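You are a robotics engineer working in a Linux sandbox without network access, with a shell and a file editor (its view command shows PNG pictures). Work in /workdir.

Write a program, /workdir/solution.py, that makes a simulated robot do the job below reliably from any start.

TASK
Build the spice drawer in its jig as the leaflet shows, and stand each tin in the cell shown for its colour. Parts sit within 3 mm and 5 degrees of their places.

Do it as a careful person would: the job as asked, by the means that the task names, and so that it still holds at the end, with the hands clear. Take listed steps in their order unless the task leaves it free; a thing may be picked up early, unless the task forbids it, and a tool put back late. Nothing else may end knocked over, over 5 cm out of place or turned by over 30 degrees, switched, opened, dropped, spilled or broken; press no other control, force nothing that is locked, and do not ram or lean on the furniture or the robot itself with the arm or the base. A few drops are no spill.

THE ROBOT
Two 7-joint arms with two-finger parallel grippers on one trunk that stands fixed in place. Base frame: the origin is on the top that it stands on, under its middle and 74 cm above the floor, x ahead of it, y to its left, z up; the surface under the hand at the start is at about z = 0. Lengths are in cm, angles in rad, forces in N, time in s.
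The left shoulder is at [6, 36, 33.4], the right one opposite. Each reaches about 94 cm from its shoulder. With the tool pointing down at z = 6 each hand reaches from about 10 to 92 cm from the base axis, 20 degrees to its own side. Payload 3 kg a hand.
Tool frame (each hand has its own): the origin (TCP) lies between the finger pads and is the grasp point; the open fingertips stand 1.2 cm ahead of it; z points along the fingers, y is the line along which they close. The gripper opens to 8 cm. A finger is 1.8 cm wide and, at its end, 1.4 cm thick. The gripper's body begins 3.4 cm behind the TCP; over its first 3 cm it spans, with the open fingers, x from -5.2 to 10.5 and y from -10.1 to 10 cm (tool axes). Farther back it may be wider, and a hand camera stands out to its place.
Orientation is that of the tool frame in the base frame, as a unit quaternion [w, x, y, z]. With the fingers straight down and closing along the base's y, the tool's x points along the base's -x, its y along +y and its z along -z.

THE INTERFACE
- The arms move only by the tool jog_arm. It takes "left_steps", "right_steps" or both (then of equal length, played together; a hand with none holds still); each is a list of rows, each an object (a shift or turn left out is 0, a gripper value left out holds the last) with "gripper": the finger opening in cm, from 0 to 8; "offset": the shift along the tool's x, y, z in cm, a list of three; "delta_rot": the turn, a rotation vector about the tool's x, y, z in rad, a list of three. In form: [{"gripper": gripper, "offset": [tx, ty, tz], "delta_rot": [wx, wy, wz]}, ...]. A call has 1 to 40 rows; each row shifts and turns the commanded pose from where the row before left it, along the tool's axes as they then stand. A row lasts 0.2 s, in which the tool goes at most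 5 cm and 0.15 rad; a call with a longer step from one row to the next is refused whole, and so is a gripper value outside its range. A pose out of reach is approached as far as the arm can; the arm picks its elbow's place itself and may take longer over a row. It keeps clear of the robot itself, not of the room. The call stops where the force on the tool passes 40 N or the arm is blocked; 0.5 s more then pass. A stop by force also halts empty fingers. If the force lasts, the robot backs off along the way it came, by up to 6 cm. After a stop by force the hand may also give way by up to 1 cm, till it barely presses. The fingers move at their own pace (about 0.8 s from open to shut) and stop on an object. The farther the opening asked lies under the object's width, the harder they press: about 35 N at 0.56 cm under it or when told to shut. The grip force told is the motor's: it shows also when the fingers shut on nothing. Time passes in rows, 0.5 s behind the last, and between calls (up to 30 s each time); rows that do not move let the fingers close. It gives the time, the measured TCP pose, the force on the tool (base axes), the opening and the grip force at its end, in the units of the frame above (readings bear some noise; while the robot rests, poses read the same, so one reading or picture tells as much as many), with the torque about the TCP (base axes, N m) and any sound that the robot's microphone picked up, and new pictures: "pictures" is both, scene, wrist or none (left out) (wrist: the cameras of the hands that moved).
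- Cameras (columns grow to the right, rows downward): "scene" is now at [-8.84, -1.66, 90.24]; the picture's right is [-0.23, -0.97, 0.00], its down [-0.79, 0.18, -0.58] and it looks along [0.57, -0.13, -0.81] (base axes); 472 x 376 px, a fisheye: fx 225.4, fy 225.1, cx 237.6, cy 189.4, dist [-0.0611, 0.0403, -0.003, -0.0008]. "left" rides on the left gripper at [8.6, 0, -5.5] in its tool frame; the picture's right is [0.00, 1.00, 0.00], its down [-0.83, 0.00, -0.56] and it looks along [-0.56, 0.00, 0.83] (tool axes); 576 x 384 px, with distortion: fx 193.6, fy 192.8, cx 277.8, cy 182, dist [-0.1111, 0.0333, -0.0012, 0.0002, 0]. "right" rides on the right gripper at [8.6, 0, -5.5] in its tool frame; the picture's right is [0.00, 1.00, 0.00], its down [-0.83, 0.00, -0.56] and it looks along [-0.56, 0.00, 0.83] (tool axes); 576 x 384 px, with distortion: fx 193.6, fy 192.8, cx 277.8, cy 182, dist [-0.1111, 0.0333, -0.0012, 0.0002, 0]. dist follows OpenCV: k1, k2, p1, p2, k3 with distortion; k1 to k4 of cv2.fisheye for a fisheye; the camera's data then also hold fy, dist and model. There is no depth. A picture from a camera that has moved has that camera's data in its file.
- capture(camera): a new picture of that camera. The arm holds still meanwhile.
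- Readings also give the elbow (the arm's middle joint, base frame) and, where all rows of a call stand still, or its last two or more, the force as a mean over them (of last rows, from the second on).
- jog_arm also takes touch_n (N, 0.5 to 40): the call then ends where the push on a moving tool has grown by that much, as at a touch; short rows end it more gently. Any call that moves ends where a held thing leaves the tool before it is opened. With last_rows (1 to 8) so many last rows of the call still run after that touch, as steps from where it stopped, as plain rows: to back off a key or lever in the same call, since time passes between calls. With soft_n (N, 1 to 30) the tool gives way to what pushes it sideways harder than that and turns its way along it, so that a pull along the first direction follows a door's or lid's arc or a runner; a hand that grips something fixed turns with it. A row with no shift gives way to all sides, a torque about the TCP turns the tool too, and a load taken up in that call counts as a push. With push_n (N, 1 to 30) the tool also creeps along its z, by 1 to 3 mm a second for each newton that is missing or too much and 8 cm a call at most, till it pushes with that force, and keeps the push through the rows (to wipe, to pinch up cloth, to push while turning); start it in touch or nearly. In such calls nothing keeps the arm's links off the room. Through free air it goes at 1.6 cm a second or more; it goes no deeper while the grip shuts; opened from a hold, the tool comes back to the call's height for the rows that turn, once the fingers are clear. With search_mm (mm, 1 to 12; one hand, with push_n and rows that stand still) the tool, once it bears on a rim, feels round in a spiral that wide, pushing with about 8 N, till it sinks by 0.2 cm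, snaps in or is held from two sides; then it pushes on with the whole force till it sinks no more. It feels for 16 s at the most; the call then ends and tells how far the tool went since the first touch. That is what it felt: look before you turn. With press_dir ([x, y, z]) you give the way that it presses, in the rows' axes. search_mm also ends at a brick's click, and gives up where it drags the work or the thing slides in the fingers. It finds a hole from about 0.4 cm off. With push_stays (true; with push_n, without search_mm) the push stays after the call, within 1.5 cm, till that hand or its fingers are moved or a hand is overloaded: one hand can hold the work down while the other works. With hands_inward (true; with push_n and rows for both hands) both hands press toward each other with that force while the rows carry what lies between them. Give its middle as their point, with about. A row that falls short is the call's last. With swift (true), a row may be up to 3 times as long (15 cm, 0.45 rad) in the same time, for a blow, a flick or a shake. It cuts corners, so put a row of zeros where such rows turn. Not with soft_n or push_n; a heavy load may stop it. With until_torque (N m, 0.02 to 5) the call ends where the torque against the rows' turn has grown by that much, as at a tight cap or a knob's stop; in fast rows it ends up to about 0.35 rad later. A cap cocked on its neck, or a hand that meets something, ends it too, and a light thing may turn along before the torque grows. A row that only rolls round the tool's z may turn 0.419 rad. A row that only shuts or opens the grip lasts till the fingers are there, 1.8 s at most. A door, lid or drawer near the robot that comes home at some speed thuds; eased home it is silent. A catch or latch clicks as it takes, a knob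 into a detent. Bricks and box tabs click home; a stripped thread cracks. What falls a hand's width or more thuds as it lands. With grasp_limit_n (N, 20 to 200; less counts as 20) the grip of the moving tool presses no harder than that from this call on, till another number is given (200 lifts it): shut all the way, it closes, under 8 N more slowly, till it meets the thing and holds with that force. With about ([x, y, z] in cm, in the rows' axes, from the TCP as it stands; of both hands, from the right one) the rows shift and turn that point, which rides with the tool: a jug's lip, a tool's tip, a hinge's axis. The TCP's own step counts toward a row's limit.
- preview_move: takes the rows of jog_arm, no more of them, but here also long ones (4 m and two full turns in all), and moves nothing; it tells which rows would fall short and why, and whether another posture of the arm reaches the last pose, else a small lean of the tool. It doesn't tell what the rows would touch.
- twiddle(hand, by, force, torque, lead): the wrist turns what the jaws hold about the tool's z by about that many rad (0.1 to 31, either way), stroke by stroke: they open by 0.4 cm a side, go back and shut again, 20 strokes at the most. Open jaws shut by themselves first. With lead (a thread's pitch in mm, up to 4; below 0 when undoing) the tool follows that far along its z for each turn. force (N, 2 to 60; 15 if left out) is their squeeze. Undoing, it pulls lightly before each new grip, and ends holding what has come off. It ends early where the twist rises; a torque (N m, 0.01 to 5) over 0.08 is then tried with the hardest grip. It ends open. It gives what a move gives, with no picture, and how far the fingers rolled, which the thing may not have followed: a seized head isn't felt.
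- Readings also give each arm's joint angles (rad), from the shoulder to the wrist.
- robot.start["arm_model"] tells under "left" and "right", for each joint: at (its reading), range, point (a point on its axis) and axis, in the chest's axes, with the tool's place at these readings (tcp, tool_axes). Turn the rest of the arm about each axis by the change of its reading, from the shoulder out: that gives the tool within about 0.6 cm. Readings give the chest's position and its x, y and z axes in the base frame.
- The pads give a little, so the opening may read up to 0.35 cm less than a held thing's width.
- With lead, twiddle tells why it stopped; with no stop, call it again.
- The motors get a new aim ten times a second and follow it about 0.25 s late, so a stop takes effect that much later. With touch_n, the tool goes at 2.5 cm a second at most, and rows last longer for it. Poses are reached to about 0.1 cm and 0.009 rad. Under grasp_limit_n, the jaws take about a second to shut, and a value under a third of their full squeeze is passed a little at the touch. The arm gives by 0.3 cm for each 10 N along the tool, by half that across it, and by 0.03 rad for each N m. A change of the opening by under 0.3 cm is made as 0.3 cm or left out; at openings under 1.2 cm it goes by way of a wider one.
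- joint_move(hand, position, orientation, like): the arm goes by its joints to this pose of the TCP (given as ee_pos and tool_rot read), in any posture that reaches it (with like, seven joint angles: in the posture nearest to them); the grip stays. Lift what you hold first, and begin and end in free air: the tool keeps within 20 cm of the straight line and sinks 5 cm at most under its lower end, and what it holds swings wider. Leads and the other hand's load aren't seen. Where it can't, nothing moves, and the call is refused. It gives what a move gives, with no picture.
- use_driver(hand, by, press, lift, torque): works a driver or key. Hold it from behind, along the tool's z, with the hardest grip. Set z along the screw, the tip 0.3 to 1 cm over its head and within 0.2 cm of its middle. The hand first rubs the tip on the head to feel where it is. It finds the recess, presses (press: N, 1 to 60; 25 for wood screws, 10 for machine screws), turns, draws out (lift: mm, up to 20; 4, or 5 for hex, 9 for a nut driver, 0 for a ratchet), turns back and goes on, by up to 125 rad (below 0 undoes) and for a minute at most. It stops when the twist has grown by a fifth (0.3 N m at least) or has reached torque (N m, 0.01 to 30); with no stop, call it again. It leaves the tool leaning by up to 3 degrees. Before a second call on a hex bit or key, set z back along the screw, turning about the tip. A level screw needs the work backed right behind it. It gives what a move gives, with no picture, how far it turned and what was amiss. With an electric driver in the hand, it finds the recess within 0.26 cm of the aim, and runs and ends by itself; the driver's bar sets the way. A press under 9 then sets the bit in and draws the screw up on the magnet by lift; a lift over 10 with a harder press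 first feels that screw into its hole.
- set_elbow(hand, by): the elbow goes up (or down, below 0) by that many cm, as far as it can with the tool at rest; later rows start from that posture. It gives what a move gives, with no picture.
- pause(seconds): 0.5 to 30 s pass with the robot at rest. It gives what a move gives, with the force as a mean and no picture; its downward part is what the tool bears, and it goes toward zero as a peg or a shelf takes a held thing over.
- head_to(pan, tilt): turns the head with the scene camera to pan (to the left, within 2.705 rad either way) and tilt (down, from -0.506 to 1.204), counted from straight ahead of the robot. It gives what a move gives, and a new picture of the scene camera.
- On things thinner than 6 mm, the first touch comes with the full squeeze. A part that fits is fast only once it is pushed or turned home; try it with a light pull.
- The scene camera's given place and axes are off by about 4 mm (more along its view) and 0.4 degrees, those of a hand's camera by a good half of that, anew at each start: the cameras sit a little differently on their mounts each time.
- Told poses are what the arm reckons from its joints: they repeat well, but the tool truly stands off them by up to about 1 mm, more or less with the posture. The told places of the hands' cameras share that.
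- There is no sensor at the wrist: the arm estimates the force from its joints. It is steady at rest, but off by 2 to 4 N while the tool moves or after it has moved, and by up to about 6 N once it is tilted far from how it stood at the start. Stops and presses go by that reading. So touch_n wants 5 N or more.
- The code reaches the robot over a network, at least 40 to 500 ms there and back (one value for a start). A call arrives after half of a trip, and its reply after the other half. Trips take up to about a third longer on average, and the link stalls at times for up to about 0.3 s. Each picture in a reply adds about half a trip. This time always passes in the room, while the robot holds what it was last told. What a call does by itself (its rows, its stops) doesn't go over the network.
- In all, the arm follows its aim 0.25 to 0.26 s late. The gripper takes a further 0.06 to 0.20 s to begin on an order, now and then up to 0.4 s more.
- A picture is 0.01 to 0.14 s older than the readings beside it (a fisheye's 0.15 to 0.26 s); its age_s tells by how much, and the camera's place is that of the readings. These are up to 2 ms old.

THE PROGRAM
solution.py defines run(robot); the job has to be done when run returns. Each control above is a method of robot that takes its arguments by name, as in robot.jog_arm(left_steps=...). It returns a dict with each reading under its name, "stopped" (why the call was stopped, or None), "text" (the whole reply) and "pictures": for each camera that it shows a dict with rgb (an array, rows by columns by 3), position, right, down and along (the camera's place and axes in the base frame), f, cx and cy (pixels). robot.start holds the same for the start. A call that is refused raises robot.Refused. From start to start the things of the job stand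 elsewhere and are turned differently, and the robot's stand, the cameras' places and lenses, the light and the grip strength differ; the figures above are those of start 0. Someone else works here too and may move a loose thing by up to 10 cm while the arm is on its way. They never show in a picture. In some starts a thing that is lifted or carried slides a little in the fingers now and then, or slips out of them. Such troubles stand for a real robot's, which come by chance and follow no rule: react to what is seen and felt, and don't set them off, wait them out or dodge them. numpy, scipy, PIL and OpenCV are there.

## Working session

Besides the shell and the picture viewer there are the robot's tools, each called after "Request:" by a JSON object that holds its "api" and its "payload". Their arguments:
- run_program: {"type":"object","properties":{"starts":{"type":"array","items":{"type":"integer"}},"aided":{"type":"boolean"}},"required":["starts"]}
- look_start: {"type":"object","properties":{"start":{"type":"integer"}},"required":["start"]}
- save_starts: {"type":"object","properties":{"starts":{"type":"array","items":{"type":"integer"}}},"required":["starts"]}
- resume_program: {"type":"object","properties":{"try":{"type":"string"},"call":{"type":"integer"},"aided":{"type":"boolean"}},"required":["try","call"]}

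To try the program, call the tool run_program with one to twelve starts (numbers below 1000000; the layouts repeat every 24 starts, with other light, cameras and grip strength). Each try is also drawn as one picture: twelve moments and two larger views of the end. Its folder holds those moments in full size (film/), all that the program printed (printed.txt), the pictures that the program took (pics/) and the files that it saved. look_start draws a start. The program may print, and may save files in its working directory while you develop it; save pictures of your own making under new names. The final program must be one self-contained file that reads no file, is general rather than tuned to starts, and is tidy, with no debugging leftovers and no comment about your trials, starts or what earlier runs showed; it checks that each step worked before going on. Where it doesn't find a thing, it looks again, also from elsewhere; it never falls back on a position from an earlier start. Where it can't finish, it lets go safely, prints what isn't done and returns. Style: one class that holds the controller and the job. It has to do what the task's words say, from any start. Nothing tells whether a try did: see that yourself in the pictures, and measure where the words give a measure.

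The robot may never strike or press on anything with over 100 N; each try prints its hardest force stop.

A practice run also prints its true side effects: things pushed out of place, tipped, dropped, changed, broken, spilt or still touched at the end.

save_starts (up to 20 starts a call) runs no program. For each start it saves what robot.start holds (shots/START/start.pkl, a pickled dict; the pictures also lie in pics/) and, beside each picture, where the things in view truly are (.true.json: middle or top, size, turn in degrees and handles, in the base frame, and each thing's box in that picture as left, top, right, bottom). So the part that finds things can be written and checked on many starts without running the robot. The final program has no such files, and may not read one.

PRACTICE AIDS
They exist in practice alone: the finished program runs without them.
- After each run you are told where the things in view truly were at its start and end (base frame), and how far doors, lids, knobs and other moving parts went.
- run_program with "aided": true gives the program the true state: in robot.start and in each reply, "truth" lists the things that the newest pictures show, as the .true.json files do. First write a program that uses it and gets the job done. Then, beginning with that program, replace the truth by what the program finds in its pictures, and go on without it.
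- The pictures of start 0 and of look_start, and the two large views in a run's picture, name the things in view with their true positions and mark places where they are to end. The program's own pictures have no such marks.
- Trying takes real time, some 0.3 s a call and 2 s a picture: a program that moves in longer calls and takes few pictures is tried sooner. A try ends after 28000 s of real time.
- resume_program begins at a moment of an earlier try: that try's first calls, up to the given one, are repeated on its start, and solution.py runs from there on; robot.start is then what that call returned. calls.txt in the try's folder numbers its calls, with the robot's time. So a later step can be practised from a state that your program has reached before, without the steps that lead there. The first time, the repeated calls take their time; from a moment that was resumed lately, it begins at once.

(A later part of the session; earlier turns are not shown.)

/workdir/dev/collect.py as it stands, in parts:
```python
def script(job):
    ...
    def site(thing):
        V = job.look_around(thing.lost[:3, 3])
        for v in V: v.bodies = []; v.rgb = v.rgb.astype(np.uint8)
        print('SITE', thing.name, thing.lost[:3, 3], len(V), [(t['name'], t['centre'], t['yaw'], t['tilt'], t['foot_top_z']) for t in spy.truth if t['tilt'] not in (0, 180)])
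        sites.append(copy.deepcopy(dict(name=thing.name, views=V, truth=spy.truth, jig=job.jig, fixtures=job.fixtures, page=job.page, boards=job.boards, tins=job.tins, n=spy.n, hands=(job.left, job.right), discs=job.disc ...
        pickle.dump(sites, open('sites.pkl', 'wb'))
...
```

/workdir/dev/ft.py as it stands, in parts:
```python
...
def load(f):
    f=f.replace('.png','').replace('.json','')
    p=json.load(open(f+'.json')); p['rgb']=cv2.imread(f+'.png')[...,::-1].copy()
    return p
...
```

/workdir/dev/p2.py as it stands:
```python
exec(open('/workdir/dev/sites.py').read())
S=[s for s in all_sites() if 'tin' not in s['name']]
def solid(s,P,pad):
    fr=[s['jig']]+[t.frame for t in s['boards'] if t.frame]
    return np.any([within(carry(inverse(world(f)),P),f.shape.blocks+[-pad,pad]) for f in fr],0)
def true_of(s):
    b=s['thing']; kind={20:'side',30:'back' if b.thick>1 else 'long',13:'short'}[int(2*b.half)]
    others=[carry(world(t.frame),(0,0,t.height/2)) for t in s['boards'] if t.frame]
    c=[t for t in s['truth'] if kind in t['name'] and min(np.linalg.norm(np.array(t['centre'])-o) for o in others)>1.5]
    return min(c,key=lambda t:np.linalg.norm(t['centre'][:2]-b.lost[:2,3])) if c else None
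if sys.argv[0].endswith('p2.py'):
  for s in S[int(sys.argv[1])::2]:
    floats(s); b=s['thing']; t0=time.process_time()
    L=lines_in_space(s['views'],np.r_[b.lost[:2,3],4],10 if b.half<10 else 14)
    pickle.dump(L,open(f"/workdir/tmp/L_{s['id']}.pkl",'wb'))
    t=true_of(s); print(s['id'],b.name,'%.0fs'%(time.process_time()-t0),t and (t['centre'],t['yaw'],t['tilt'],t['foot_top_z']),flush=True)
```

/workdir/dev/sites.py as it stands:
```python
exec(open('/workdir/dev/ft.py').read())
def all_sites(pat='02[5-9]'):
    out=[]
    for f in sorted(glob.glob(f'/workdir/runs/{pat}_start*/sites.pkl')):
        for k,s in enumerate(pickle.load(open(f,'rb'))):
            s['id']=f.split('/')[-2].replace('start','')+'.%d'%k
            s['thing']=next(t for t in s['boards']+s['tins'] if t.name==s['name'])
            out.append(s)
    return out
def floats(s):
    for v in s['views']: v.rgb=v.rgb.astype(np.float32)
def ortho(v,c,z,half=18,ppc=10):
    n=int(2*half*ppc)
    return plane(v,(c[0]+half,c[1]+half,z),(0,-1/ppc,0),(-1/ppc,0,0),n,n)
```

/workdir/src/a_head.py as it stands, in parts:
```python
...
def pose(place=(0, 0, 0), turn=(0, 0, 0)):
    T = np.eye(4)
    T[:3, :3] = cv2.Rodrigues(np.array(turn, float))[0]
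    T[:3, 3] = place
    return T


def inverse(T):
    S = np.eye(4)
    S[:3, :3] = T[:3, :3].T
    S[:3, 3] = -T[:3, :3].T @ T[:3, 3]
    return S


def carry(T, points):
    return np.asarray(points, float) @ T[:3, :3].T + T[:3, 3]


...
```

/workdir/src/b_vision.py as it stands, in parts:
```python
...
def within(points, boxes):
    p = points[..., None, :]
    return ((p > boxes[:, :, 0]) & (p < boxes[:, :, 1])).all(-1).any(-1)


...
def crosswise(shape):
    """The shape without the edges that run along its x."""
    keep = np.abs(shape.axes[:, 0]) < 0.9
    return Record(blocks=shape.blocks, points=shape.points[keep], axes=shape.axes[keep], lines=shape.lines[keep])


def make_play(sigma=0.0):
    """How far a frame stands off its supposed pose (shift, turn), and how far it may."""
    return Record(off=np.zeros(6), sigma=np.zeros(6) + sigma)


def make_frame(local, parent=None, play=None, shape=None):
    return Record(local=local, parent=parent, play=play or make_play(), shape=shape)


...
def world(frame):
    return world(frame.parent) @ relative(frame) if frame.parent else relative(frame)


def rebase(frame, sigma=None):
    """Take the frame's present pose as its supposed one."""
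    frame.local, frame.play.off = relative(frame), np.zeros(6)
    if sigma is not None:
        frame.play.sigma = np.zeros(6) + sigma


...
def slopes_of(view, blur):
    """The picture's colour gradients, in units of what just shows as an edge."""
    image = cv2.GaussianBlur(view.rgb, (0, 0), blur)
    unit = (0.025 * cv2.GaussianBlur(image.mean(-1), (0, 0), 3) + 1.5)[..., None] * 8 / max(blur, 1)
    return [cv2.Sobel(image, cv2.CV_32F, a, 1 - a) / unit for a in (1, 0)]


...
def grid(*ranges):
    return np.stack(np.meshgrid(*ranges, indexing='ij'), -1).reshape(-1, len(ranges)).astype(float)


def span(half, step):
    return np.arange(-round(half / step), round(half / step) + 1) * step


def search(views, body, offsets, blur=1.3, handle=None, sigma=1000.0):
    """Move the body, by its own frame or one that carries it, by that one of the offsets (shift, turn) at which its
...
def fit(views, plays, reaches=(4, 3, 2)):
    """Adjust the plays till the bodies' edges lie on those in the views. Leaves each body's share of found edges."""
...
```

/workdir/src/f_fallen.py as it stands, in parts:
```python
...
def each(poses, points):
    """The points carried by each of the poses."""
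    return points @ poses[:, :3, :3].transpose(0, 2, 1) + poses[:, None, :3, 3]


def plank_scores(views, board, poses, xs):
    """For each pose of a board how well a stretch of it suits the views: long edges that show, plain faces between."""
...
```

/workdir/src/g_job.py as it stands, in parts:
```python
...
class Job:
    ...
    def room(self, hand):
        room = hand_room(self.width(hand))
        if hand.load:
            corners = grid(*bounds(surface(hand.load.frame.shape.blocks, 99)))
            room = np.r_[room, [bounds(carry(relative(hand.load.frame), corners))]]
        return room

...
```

```bash
cd /workdir && cat >> src/f_fallen.py <<'E'


def inside(frames, points, margin=0.0):
    """Which of the points lie in one of these bodies, or that near to it."""
    return np.any([within(carry(inverse(world(f)), points), f.shape.blocks + [-margin, margin]) for f in frames], 0)


def planks_along(views, board, lines, solids, count=8):
    """The likeliest poses of a board with one of these lines as a long edge, whichever way round it lies."""
    rolls = np.array([pose(turn=(roll, 0, 0)) @ pose((0, side * board.thick / 2, 0))
                      for roll in np.arange(0, 2 * np.pi, 0.08) for side in (-1, 1)])
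    core, found = grid((-4, 0, 4), [0], np.linspace(0.25, board.height - 0.25, 4)), []
    for a, b in lines:
        x, y, z = b - a
        poses = pose((a + b) / 2, (0, 0, np.arctan2(y, x))) @ pose(turn=(0, -np.arctan2(z, np.hypot(x, y)), 0)) @ rolls
        points = each(poses, core)
        clashes = (inside(solids, points, -0.05) | (points[..., 2] < 0)).mean(1)
        scores = plank_scores(views, board, poses, span(4.5, 1.3)) - 4 * clashes
        found.append((scores.max(), poses[scores.argmax()]))
    return sorted(found, key=lambda entry: -entry[0])[:count]


def ways_round(board, T):
    """The four poses in which a board fills the same room."""
    middle = pose((0, 0, board.height / 2))
    return [T @ middle @ pose(turn=turn) @ inverse(middle) for turn in np.r_[np.zeros((1, 3)), np.pi * np.eye(3)]]


def match_board(views, board, T, reach):
    """A frame for the board that has its long edges about where they are in that pose, with a measure of its merit."""
    frame = make_frame(T, play=make_play((0, 0.2, 0.2, 0.06, 0.02, 0.02)), shape=board.shape)
    for view in views:
        view.bodies = [frame]
    fit(views, [frame.play], (3, 2))
    rebase(frame, (0.2, 0.2, 0.2, 0.04, 0.02, 0.02))
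    tried = []
    for frame.local in ways_round(board, frame.local):
        ends = make_frame(pose(), frame, shape=crosswise(board.shape))
        for view in views:
            view.bodies = [ends]
        tried.append((search(views, ends, grid(span(reach, 0.1), [0], [0], [0], [0], [0]), 1.0, frame), frame.local))
    frame.local = max(tried, key=lambda entry: entry[0])[1]
    for view in views:
        view.bodies = [frame]
    fit(views, [frame.play])
    rebase(frame)
    return frame, [t[0] for t in tried]
E
cat > dev/p3.py <<'E'
exec(open('/workdir/dev/p2.py').read())
def lines_of(s):
    L=np.array(pickle.load(open(f"/workdir/tmp/L_{s['id']}.pkl",'rb')))
    solids=[s['jig']]+[t.frame for t in s['boards'] if t.frame]
    P=L[:,:1]+np.linspace(0,1,5)[:,None]*(L[:,1:]-L[:,:1])
    known=inside(solids+[s['page']],P,.25).mean(1)>.7
    Q=carry(inverse(world(s['jig'])),P); rail=(within(Q,np.reshape([(-9,24,19,46,0,2.1)],(-1,3,2))).mean(1)>.7)
    return L[~known&~rail],solids
if sys.argv[0].endswith('p3.py'):
  for s in S[int(sys.argv[1])::2]:
    floats(s); b=s['thing']; t0=time.process_time(); V=s['views']
    for v in V:
        v.slopes=slopes_of(v,1.2); v.screens=[v.tool,s['jig'],s['page']]+[t.frame for t in s['boards']+s['tins'] if t.frame]+[s['fixtures']]
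    L,solids=lines_of(s); t=true_of(s)
    C=planks_along(V,b,L[:80],solids,8); out=[]
    for sc,T in C:
        f,tr=match_board(V,b,T,b.half-3)
        W=world(f); c=carry(W,(0,0,b.height/2))
        sh=[]
        for v in V:
            v.bodies=[f]; fit([v],[make_play()],(2,)); sh+=f.hits
        ps=plank_scores(V,b,W[None],span(b.half-1,1))[0]
        out.append('    %s sc %.2f c %s tilt %3.0f err %.1f share %.2f n %d plank %.2f flips %s'%('*' if t and np.linalg.norm(c-t['centre'])<.5 else ' ',sc,c.round(1),np.degrees(np.arccos(W[2,2])),np.linalg.norm(c-t['centre']) if t else -1,np.mean(sh),len(sh),ps,np.round(tr,1)))
    print(s['id'],b.name,len(L),'%.0fs'%(time.process_time()-t0),t and (t['centre'],t['yaw'],t['tilt'],t['foot_top_z']),'\n'+'\n'.join(out[:6]),flush=True)
E
cd dev; export OMP_NUM_THREADS=1 OPENBLAS_NUM_THREADS=1; (python p3.py 0 > ../tmp/o0 2>&1 & python p3.py 1 > ../tmp/o1 2>&1; wait); cat ../tmp/o0 ../tmp/o1
```

```text
025_24.0 right side 479 9s ([44.4, 20.6, 3.4], 0.0, 180, [0.8, 6.0]) 
      sc 0.91 c [48.7 33.4  7.5] tilt 146 err 14.1 share 0.38 n 527 plank 0.30 flips [-1.8 -6.4 -6.5 -4. ]
      sc 0.90 c [52.4  9.2  0.8] tilt  69 err 14.2 share 0.70 n 237 plank 0.43 flips [ 2.5  0.7 -1.9 -1.6]
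      sc 0.86 c [29.9  4.   5. ] tilt   5 err 22.1 share 0.38 n 445 plank 0.33 flips [11.4  2.6 12.5  3. ]
      sc 0.86 c [47.7 32.3  8.6] tilt 140 err 13.2 share 0.38 n 569 plank 0.22 flips [ 5.3  2.3  0.3 -4.2]
      sc 0.86 c [54.8 30.9  3.3] tilt 161 err 14.6 share 0.35 n 460 plank 0.32 flips [5.  3.1 6.6 2. ]
      sc 0.85 c [52.5  9.6  0. ] tilt  85 err 14.0 share 0.77 n 216 plank 0.63 flips [5.1 0.  4.1 1.6]
025_25.0 short divider 1 315 7s ([48.3, 39.8, 2.4], 0.0, 9, [0.6, 4.2]) 
      sc 1.79 c [40.  28.3  3.3] tilt  32 err 14.2 share 0.68 n 195 plank 1.49 flips [-12.1  -4.   -4.7 -22.3]
      sc 1.76 c [41.3 28.8  3.2] tilt  16 err 13.0 share 0.81 n 225 plank 1.73 flips [-14.    1.   -0.3 -18.1]
      sc 1.74 c [40.6 36.1  3.2] tilt   6 err 8.6 share 0.83 n 201 plank 1.24 flips [-19.9  -1.4  -2.  -23.8]
      sc 1.69 c [42.8 32.3  4.4] tilt  25 err 9.5 share 0.90 n 305 plank 1.58 flips [ -4.6 -14.9 -27.9  -7.2]
      sc 1.69 c [47.3 29.   3.2] tilt  11 err 10.9 share 0.74 n 229 plank 1.12 flips [ -8.9  -3.5  -3.3 -24.8]
      sc 1.69 c [40.7 36.   3.2] tilt   3 err 8.5 share 0.85 n 210 plank 1.34 flips [-25.8  -1.2  -0.9 -22.5]
025_26.0 front long divider 423 10s ([38.2, 37.1, 2.1], -12.0, 90, [1.8, 2.4]) 
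      sc 1.74 c [37.4 28.3  3. ] tilt 142 err 8.9 share 0.53 n 382 plank 1.20 flips [ -1.1 -20.4 -16.8  -1.2]
      sc 1.70 c [26.4 25.3  1.8] tilt  86 err 16.7 share 0.33 n 275 plank 0.71 flips [ -8.3  -9.5 -10.   -8.1]
      sc 1.66 c [31.7 33.1  1.3] tilt 154 err 7.7 share 0.83 n 327 plank 1.12 flips [  1.9 -17.4 -13.2   1.6]
      sc 1.65 c [36.9 32.9  1.4] tilt 149 err 4.4 share 0.77 n 335 plank 1.17 flips [  2.  -19.  -17.4   1.8]
      sc 1.63 c [24.6 31.   4.5] tilt 179 err 15.1 share 0.64 n 427 plank 0.30 flips [-21.2  -8.   -7.4 -20.1]
      sc 1.62 c [20.7 30.7  4.7] tilt 171 err 18.8 share 0.56 n 374 plank 0.06 flips [-26.9  -8.5  -9.5 -25.1]
025_27.0 left side 447 9s ([41.8, 30.7, 2.7], -6.0, 90, [0.7, 4.6]) 
    * sc 1.97 c [41.8 30.7  2.7] tilt  86 err 0.0 share 0.85 n 186 plank 1.82 flips [-4.7  9.5  0.3 10.8]
    * sc 1.97 c [41.8 30.7  2.7] tilt  89 err 0.1 share 0.84 n 189 plank 1.86 flips [-2.5  7.9 -0.2  8.1]
      sc 1.93 c [42.6 30.6  2.7] tilt  91 err 0.8 share 0.87 n 188 plank 1.87 flips [-1.4  9.6  0.7  9.1]
      sc 1.92 c [42.6 30.6  2.8] tilt  90 err 0.8 share 0.79 n 229 plank 1.87 flips [-2.   8.9 -0.4  8.3]
      sc 1.83 c [43.  30.6  2.9] tilt  90 err 1.2 share 0.71 n 224 plank 1.69 flips [ 6.3  1.3  8.3 -4.3]
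      sc 1.65 c [36.2 31.2  2.1] tilt 109 err 5.6 share 0.57 n 344 plank 0.63 flips [-4.5  3.1  5.3  6.2]
025_30.0 left side 422 9s ([39.6, 12.3, 4.3], 0.0, 5, [0.8, 7.8]) 
      sc 1.39 c [48.1 18.5  7. ] tilt  13 err 10.8 share 0.48 n 489 plank 0.58 flips [-8.  -8.9 -4.2 -7.3]
      sc 1.38 c [45.8 15.   5.8] tilt 145 err 7.0 share 0.51 n 515 plank 0.40 flips [ -3.1 -10.5  -7.1 -10.3]
      sc 1.38 c [31.4 15.   4.5] tilt  36 err 8.7 share 0.56 n 455 plank 0.59 flips [ -7.1 -15.9  -5.5 -10.9]
      sc 1.37 c [46.8 16.2  4.7] tilt   5 err 8.2 share 0.47 n 410 plank 0.61 flips [ -8.5  -3.6 -11.8  -7. ]
      sc 1.35 c [36.9 23.3  3.3] tilt 157 err 11.4 share 0.94 n 181 plank 1.08 flips [-3.9 -0.4 -5.9  4.2]
      sc 1.31 c [50.  18.5  3.4] tilt 157 err 12.2 share 0.56 n 297 plank 0.68 flips [ -6.5 -10.4  -8.2  -9.8]
025_31.0 short divider 2 354 7s ([46.3, 33.0, 6.1], 2.0, 88, [4.0, 8.2]) 
      sc 2.00 c [42.6 44.3  6.2] tilt  52 err 11.9 share 0.69 n 354 plank 1.74 flips [-17.  -12.2 -13.4 -20. ]
      sc 1.98 c [36.1 44.8  4.3] tilt  53 err 15.7 share 0.63 n 250 plank 1.09 flips [-26.1 -15.3 -10.8 -15.4]
      sc 1.94 c [35.3 44.4  6.2] tilt 128 err 15.8 share 0.67 n 286 plank 1.01 flips [-26.2 -18.6 -13.  -12.2]
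      sc 1.91 c [36.2 44.4  6.1] tilt  52 err 15.2 share 0.70 n 294 plank 1.20 flips [-10.8  -9.5 -13.4 -23.6]
      sc 1.82 c [36.3 44.4  6.2] tilt  52 err 15.1 share 0.68 n 296 plank 1.20 flips [-26.3 -17.6 -11.5 -12.2]
      sc 1.74 c [36.2 44.4  6.1] tilt  54 err 15.2 share 0.60 n 302 plank 1.07 flips [-18.9 -13.9 -10.1 -12.7]
025_33.0 back 503 10s ([47.6, 2.0, 3.4], -90.0, 0, [0.8, 6.0]) 
      sc 1.50 c [48.7  1.9  3.7] tilt 157 err 1.1 share 0.85 n 665 plank 1.09 flips [-11.5   8.8 -11.2   7.4]
    * sc 1.43 c [47.8  2.   3.4] tilt   2 err 0.2 share 0.93 n 660 plank 1.37 flips [18.6  2.2 19.5  2.3]
    * sc 1.43 c [47.8  2.   3.4] tilt 178 err 0.2 share 0.93 n 612 plank 1.18 flips [20.7  0.2 20.4  1. ]
    * sc 1.42 c [47.8  2.   3.4] tilt 178 err 0.2 share 0.93 n 662 plank 1.18 flips [15.2  0.6 15.  -1.1]
    * sc 1.38 c [47.8  2.   3.4] tilt   2 err 0.2 share 0.92 n 614 plank 1.22 flips [23.4  5.7 24.1  3.1]
      sc 1.38 c [50.1 14.8  3.1] tilt  26 err 13.1 share 0.52 n 568 plank -0.38 flips [-5.7 -3.5 -6.  -3.2]
025_34.1 short divider 4 308 7s None 
      sc 1.73 c [35.1 32.8  4.8] tilt  31 err -1.0 share 0.82 n 271 plank 1.04 flips [-12.3  -2.5  -1.5 -11.9]
      sc 1.64 c [32.5 33.1  1.3] tilt  28 err -1.0 share 0.88 n 189 plank 1.23 flips [-13.4   1.3   0.7  -8.5]
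      sc 1.61 c [31.  51.2  5.2] tilt 176 err -1.0 share 0.59 n 359 plank 1.21 flips [ -9.   -2.8 -15.5  -8.3]
      sc 1.59 c [34.9 32.8  5.6] tilt  30 err -1.0 share 0.70 n 324 plank 1.07 flips [-14.3  -6.2  -2.8 -14. ]
      sc 1.58 c [31.3 36.7  3.8] tilt  11 err -1.0 share 0.75 n 228 plank 1.38 flips [-9.1  1.7  0.4 -4.9]
      sc 1.58 c [31.2 36.7  3.8] tilt  11 err -1.0 share 0.76 n 225 plank 1.37 flips [-7.5  1.9  1.3 -5.4]
025_36.1 short divider 4 366 7s ([39.3, 44.6, 2.1], 0.0, 36, [0.5, 3.8]) 
      sc 1.69 c [24.4 53.6  1.4] tilt  88 err 17.5 share 0.29 n 165 plank 1.07 flips [-12.4  -8.8  -4.8  -7. ]
      sc 1.68 c [28.6 35.7  4.7] tilt  13 err 14.1 share 0.83 n 315 plank 1.26 flips [ -8.4 -12.3 -23.2  -8.3]
      sc 1.67 c [28.5 35.8  4.7] tilt  12 err 14.2 share 0.82 n 300 plank 1.22 flips [ -9.3 -14.2 -22.2 -10.7]
      sc 1.67 c [29.3 32.8  4.9] tilt  30 err 15.7 share 0.83 n 279 plank 1.37 flips [-24.2  -2.6  -5.4 -13. ]
      sc 1.66 c [28.5 41.   4.7] tilt  11 err 11.7 share 0.83 n 302 plank 1.22 flips [-4.4 -8.3 -8.9 -3.4]
      sc 1.65 c [33.3 36.4  4.7] tilt   8 err 10.5 share 0.91 n 336 plank 1.69 flips [-21.5 -16.1 -14.7 -22.5]
025_38.1 short divider 4 331 7s ([38.2, 36.5, 3.5], 0.0, 21, [1.7, 5.3]) 
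      sc 1.69 c [39.9 41.2  5.4] tilt 177 err 5.3 share 0.49 n 239 plank 1.17 flips [ -7.4 -10.1  -7.2  -7.6]
      sc 1.67 c [38.  36.6  5.8] tilt  10 err 2.3 share 0.79 n 317 plank 1.29 flips [-18.6  -4.    3.5 -16.8]
      sc 1.64 c [41.8 32.8  6.5] tilt  24 err 6.0 share 0.85 n 310 plank 1.43 flips [-23.5 -10.6 -11.2 -13.2]
      sc 1.63 c [32.5 22.9  4.7] tilt  27 err 14.8 share 0.69 n 299 plank 1.41 flips [ -5.9 -13.3 -16.2  -7.4]
      sc 1.60 c [46.7 31.2  6.3] tilt  10 err 10.4 share 0.60 n 246 plank 0.98 flips [-21.9 -10.7  -7.6 -11.1]
      sc 1.60 c [47.4 31.7  4.6] tilt  11 err 10.4 share 0.78 n 218 plank 1.07 flips [-29.2  -8.9  -4.7 -14.1]
025_44.1 short divider 4 330 7s ([38.4, 39.0, 2.1], 5.0, 90, [1.8, 2.4]) 
      sc 1.77 c [34.7 28.3  3.3] tilt  32 err 11.4 share 0.65 n 238 plank 1.51 flips [-3.8 -2.4  0.2 -4.7]
      sc 1.70 c [33.6 50.8  1.7] tilt  38 err 12.7 share 0.94 n 186 plank 1.67 flips [ -8.4  -2.   -3.4 -15.2]
      sc 1.68 c [34.9 31.6  4.4] tilt  26 err 8.5 share 0.62 n 313 plank 1.26 flips [-4.3 -8.5 -3.6 -2.5]
      sc 1.67 c [33.  47.9  4.3] tilt  39 err 10.7 share 0.78 n 317 plank 1.65 flips [ -7.3 -12.7 -23.2 -12.1]
      sc 1.67 c [28.  47.9  4.3] tilt  39 err 13.9 share 0.77 n 266 plank 1.11 flips [-10.9 -22.1  -9.3  -7. ]
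      sc 1.67 c [29.9 48.5  3.4] tilt  33 err 12.8 share 0.81 n 192 plank 1.32 flips [ -5.3 -14.7 -17.4  -4.3]
025_24.1 short divider 4 323 7s ([33.6, 58.3, 2.1], 0.0, 36, [0.5, 3.8]) 
      sc 1.70 c [42.2 40.2  3.5] tilt  18 err 20.1 share 0.80 n 225 plank 1.72 flips [-13.   -3.6  -2.9 -12.1]
      sc 1.69 c [41.7 40.2  3.5] tilt  18 err 19.9 share 0.83 n 218 plank 1.74 flips [-11.5  -4.6  -6.4 -16. ]
      sc 1.63 c [43.  42.2  6.2] tilt  32 err 19.1 share 0.67 n 393 plank 1.43 flips [-1.7 -5.  -4.3 -1.3]
      sc 1.61 c [39.3 40.5  3.2] tilt  28 err 18.7 share 0.69 n 230 plank 1.58 flips [-20.3  -9.6  -5.1 -16.9]
      sc 1.59 c [29.1 56.5  2.5] tilt   0 err 4.9 share 0.90 n 230 plank 1.50 flips [ -9.2  -2.7   3.9 -14.4]
      sc 1.58 c [45.1 43.1  4.3] tilt  28 err 19.1 share 0.55 n 332 plank 1.16 flips [ -7.3  -3.3  -2.4 -12.7]
025_25.1 short divider 4 298 7s ([41.1, 23.4, 2.5], -1.0, 0, [0.7, 4.3]) 
      sc 1.69 c [35.4 31.1  5.5] tilt  35 err 10.0 share 0.76 n 267 plank 1.41 flips [-21.2 -11.3 -12.1 -24.4]
      sc 1.68 c [47.8 31.   5.5] tilt 145 err 10.6 share 0.59 n 320 plank 1.09 flips [-26.5 -11.  -12.   -8.4]
      sc 1.67 c [46.1 31.1  5.5] tilt  35 err 9.6 share 0.67 n 298 plank 1.46 flips [-25.2 -14.8 -13.3 -14.6]
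      sc 1.62 c [38.2 30.3  4.5] tilt  25 err 7.7 share 0.89 n 295 plank 1.62 flips [-15.7 -11.6  -9.5 -22.1]
      sc 1.61 c [48.6 33.6  4.5] tilt  31 err 12.8 share 0.68 n 285 plank 1.11 flips [-10.5  -3.7  -1.7  -8.2]
      sc 1.61 c [42.7 33.6  4.6] tilt  31 err 10.5 share 0.80 n 302 plank 1.76 flips [-24.4  -7.8  -9.6 -15.3]
025_26.1 short divider 4 351 7s ([37.8, 40.9, 2.1], 0.0, 36, [0.5, 3.8]) 
      sc 1.75 c [28.7 32.6  4.7] tilt  27 err 12.5 share 0.76 n 270 plank 1.06 flips [-13.8  -6.7  -7.3 -24.5]
      sc 1.70 c [29.2 32.5  5.7] tilt  27 err 12.5 share 0.86 n 274 plank 1.20 flips [-24.4  -8.1  -7.6 -16.1]
      sc 1.65 c [31.5 28.4  3.1] tilt  38 err 14.0 share 0.47 n 212 plank 1.52 flips [-20.6 -13.5 -13.  -19.1]
      sc 1.65 c [28.  29.5  1.4] tilt  27 err 15.0 share 0.92 n 159 plank 0.89 flips [-13.4  -2.8  -2.7 -19.1]
      sc 1.64 c [28.8 33.3  4.6] tilt   6 err 12.1 share 0.87 n 284 plank 1.12 flips [ -6.8 -12.  -26.5  -9.3]
      sc 1.61 c [33.8 32.3  4.6] tilt  16 err 9.8 share 0.79 n 339 plank 1.74 flips [-26.8 -16.1 -13.  -22.8]
025_27.1 short divider 4 404 7s ([29.1, 60.7, 2.4], 0.0, 0, [0.6, 4.2]) 
    * sc 1.50 c [29.2 61.1  2.5] tilt  16 err 0.4 share 0.90 n 212 plank 1.46 flips [ -7.5   2.6   0.4 -13.2]
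      sc 1.48 c [29.2 61.3  2.6] tilt  21 err 0.6 share 0.91 n 221 plank 1.35 flips [ -3.6   8.3   4.  -10.3]
    * sc 1.47 c [29.2 61.   2.5] tilt  13 err 0.3 share 0.97 n 193 plank 1.28 flips [-11.7  -0.5   2.8  -7.8]
    * sc 1.47 c [29.2 61.1  2.5] tilt  15 err 0.4 share 0.93 n 206 plank 1.42 flips [-13.    0.2   4.6  -8.3]
      sc 1.41 c [40.6 48.9  2.3] tilt  19 err 16.5 share 0.88 n 137 plank 1.04 flips [ 5.8 10.   9.7  8.7]
    * sc 1.41 c [29.1 60.9  2.5] tilt  11 err 0.3 share 0.94 n 198 plank 1.17 flips [-6.9  3.6  3.1 -4.3]
025_30.1 short divider 4 388 7s ([36.4, 38.3, 2.1], 0.0, 36, [0.5, 3.8]) 
      sc 1.75 c [28.9 35.9  2.5] tilt  21 err 7.8 share 0.93 n 113 plank 1.45 flips [ -6.8  -1.2  -1.6 -17.7]
      sc 1.71 c [42.1 36.   2.2] tilt  18 err 6.1 share 0.70 n 133 plank 1.20 flips [-8.7  1.8  4.1 -7.3]
      sc 1.71 c [46.  35.8  2.4] tilt  22 err 9.9 share 0.89 n 98 plank 1.42 flips [-8.2  2.7  2.8 -7.3]
      sc 1.71 c [28.8 36.   2.4] tilt  17 err 8.0 share 0.94 n 105 plank 1.35 flips [-17.   -1.4  -2.3  -9.7]
      sc 1.70 c [29.1 35.8  2.4] tilt  24 err 7.7 share 0.91 n 98 plank 1.51 flips [ -8.8   2.1  -0.9 -17.5]
      sc 1.68 c [29.  35.9  2.5] tilt  21 err 7.8 share 0.94 n 114 plank 1.61 flips [-17.9   0.5   2.2  -6.9]
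025_31.1 short divider 4 280 7s ([38.7, 55.6, 2.4], 0.0, 0, [0.6, 4.2]) 
      sc 1.62 c [33.5 60.5  2.8] tilt  25 err 7.2 share 0.85 n 235 plank 1.36 flips [-13.8  -0.2   0.7  -5.7]
      sc 1.59 c [29.8 63.3  3. ] tilt  29 err 11.8 share 0.74 n 234 plank 1.56 flips [ -6.1   6.7   6.2 -13.1]
      sc 1.57 c [42.4 51.6  5. ] tilt   8 err 6.1 share 0.74 n 348 plank 1.46 flips [-23.7 -15.6  -9.1 -16.8]
      sc 1.54 c [28.  63.6  2.6] tilt  34 err 13.3 share 0.59 n 251 plank 1.26 flips [-11.5  -1.3   0.3  -8.2]
      sc 1.53 c [32.6 51.5  5.2] tilt  12 err 7.8 share 0.75 n 334 plank 1.54 flips [-17.3  -5.8 -14.7 -23.8]
      sc 1.51 c [29.4 58.4  3.2] tilt   5 err 9.8 share 0.55 n 263 plank 1.34 flips [ -3.5   4.6   0.7 -14.7]
025_34.0 back 425 10s ([48.0, 26.5, 5.8], -52.0, 106, [2.1, 9.4]) 
      sc 1.39 c [46.9 24.8  4.3] tilt  33 err 2.5 share 0.36 n 516 plank 0.19 flips [-1.1 -0.2 -1.7  0.2]
      sc 1.31 c [49.7 25.5  2. ] tilt 148 err 4.3 share 0.36 n 344 plank -0.01 flips [2.8 1.2 1.1 1.3]
      sc 1.27 c [49.4 25.2  5.6] tilt  36 err 1.9 share 0.33 n 522 plank -0.09 flips [ 0.1  0.4 -1.   0.1]
      sc 1.23 c [24.  24.6  5.1] tilt  34 err 24.1 share 0.38 n 262 plank -0.03 flips [-1.9 -1.4 -2.5 -1.8]
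      sc 1.23 c [26.5 25.1  5.7] tilt  34 err 21.5 share 0.37 n 284 plank 0.08 flips [-0.7 -0.  -1.4  0.4]
      sc 1.21 c [45.1 25.   4.7] tilt  41 err 3.5 share 0.50 n 600 plank 0.15 flips [ 0.4 -2.7 -1.1 -4. ]
025_36.0 rear long divider 425 10s ([39.4, 15.7, 4.8], -78.0, 93, [0.8, 8.8]) 
      sc 1.69 c [56.  30.3  3.4] tilt 158 err 22.2 share 0.46 n 412 plank 0.36 flips [ 1.9 -5.  -3.   4.6]
      sc 1.68 c [56.  30.3  3.4] tilt 161 err 22.1 share 0.46 n 385 plank 0.34 flips [ 0.7 -3.  -2.8  0.4]
      sc 1.67 c [38.9 27.9  3.3] tilt 145 err 12.3 share 0.49 n 443 plank 0.63 flips [-10.6  -1.5   0.5 -11.7]
      sc 1.64 c [50.5 30.4  3.6] tilt 158 err 18.4 share 0.42 n 516 plank 0.64 flips [ 5.  -5.2 -8.   4.5]
      sc 1.61 c [57.2 28.   6.2] tilt 146 err 21.7 share 0.48 n 467 plank 0.04 flips [-12.   -2.   -4.7 -12.7]
      sc 1.57 c [51.  29.2  3. ] tilt 157 err 17.9 share 0.53 n 363 plank 0.61 flips [-10.9   1.9   2.1 -12. ]
025_38.0 front long divider 356 10s ([39.6, 22.9, 3.6], -34.0, 0, [1.8, 5.4]) 
      sc 1.53 c [38.6 33.1  4.4] tilt 152 err 10.3 share 0.69 n 558 plank 1.05 flips [ -7.8 -26.4 -25.7  -7.4]
      sc 1.52 c [38.6 33.1  4.4] tilt 152 err 10.3 share 0.68 n 561 plank 1.05 flips [ -6.8 -21.2 -24.8  -6.6]
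      sc 1.51 c [37.3 32.7  4.4] tilt 162 err 10.1 share 0.68 n 542 plank 1.01 flips [-20.3  -9.6 -10.3 -22. ]
      sc 1.51 c [43.3 31.   6.3] tilt 160 err 9.3 share 0.51 n 649 plank 0.76 flips [ -8.  -15.5 -17.2  -6.7]
      sc 1.51 c [40.5 29.4  4.4] tilt 170 err 6.6 share 0.66 n 504 plank 0.87 flips [-25.   -3.8  -3.8 -23.4]
      sc 1.50 c [36.2 29.8  4.4] tilt 158 err 7.7 share 0.73 n 509 plank 0.90 flips [ -4.1 -17.8 -17.1  -5.4]
025_44.0 rear long divider 400 9s ([44.2, 22.2, 6.3], -76.0, 90, [6.0, 6.6]) 
      sc 1.35 c [37.9 28.3  1.9] tilt 147 err 9.8 share 0.52 n 389 plank 0.75 flips [  5.3 -13.9 -15.7   4.7]
      sc 1.27 c [26.6 28.3  1.4] tilt 131 err 19.2 share 0.38 n 338 plank 0.17 flips [  1.8 -14.  -15.3   2.9]
      sc 1.20 c [26.2 27.2  3.8] tilt 169 err 18.9 share 0.58 n 361 plank 0.28 flips [-8.8 -1.5 -0.9 -9.2]
      sc 1.12 c [29.  28.5  3.1] tilt 139 err 16.8 share 0.41 n 308 plank 0.09 flips [ 0.3 -6.6 -6.6  0.4]
      sc 1.11 c [32.4 20.4  8.7] tilt 106 err 12.2 share 0.34 n 522 plank -0.95 flips [11.5  6.4  7.  11.3]
      sc 1.07 c [39.  27.4  3.5] tilt 175 err 7.8 share 0.63 n 468 plank 0.58 flips [-18.4   1.7   1.7 -11.9]
```

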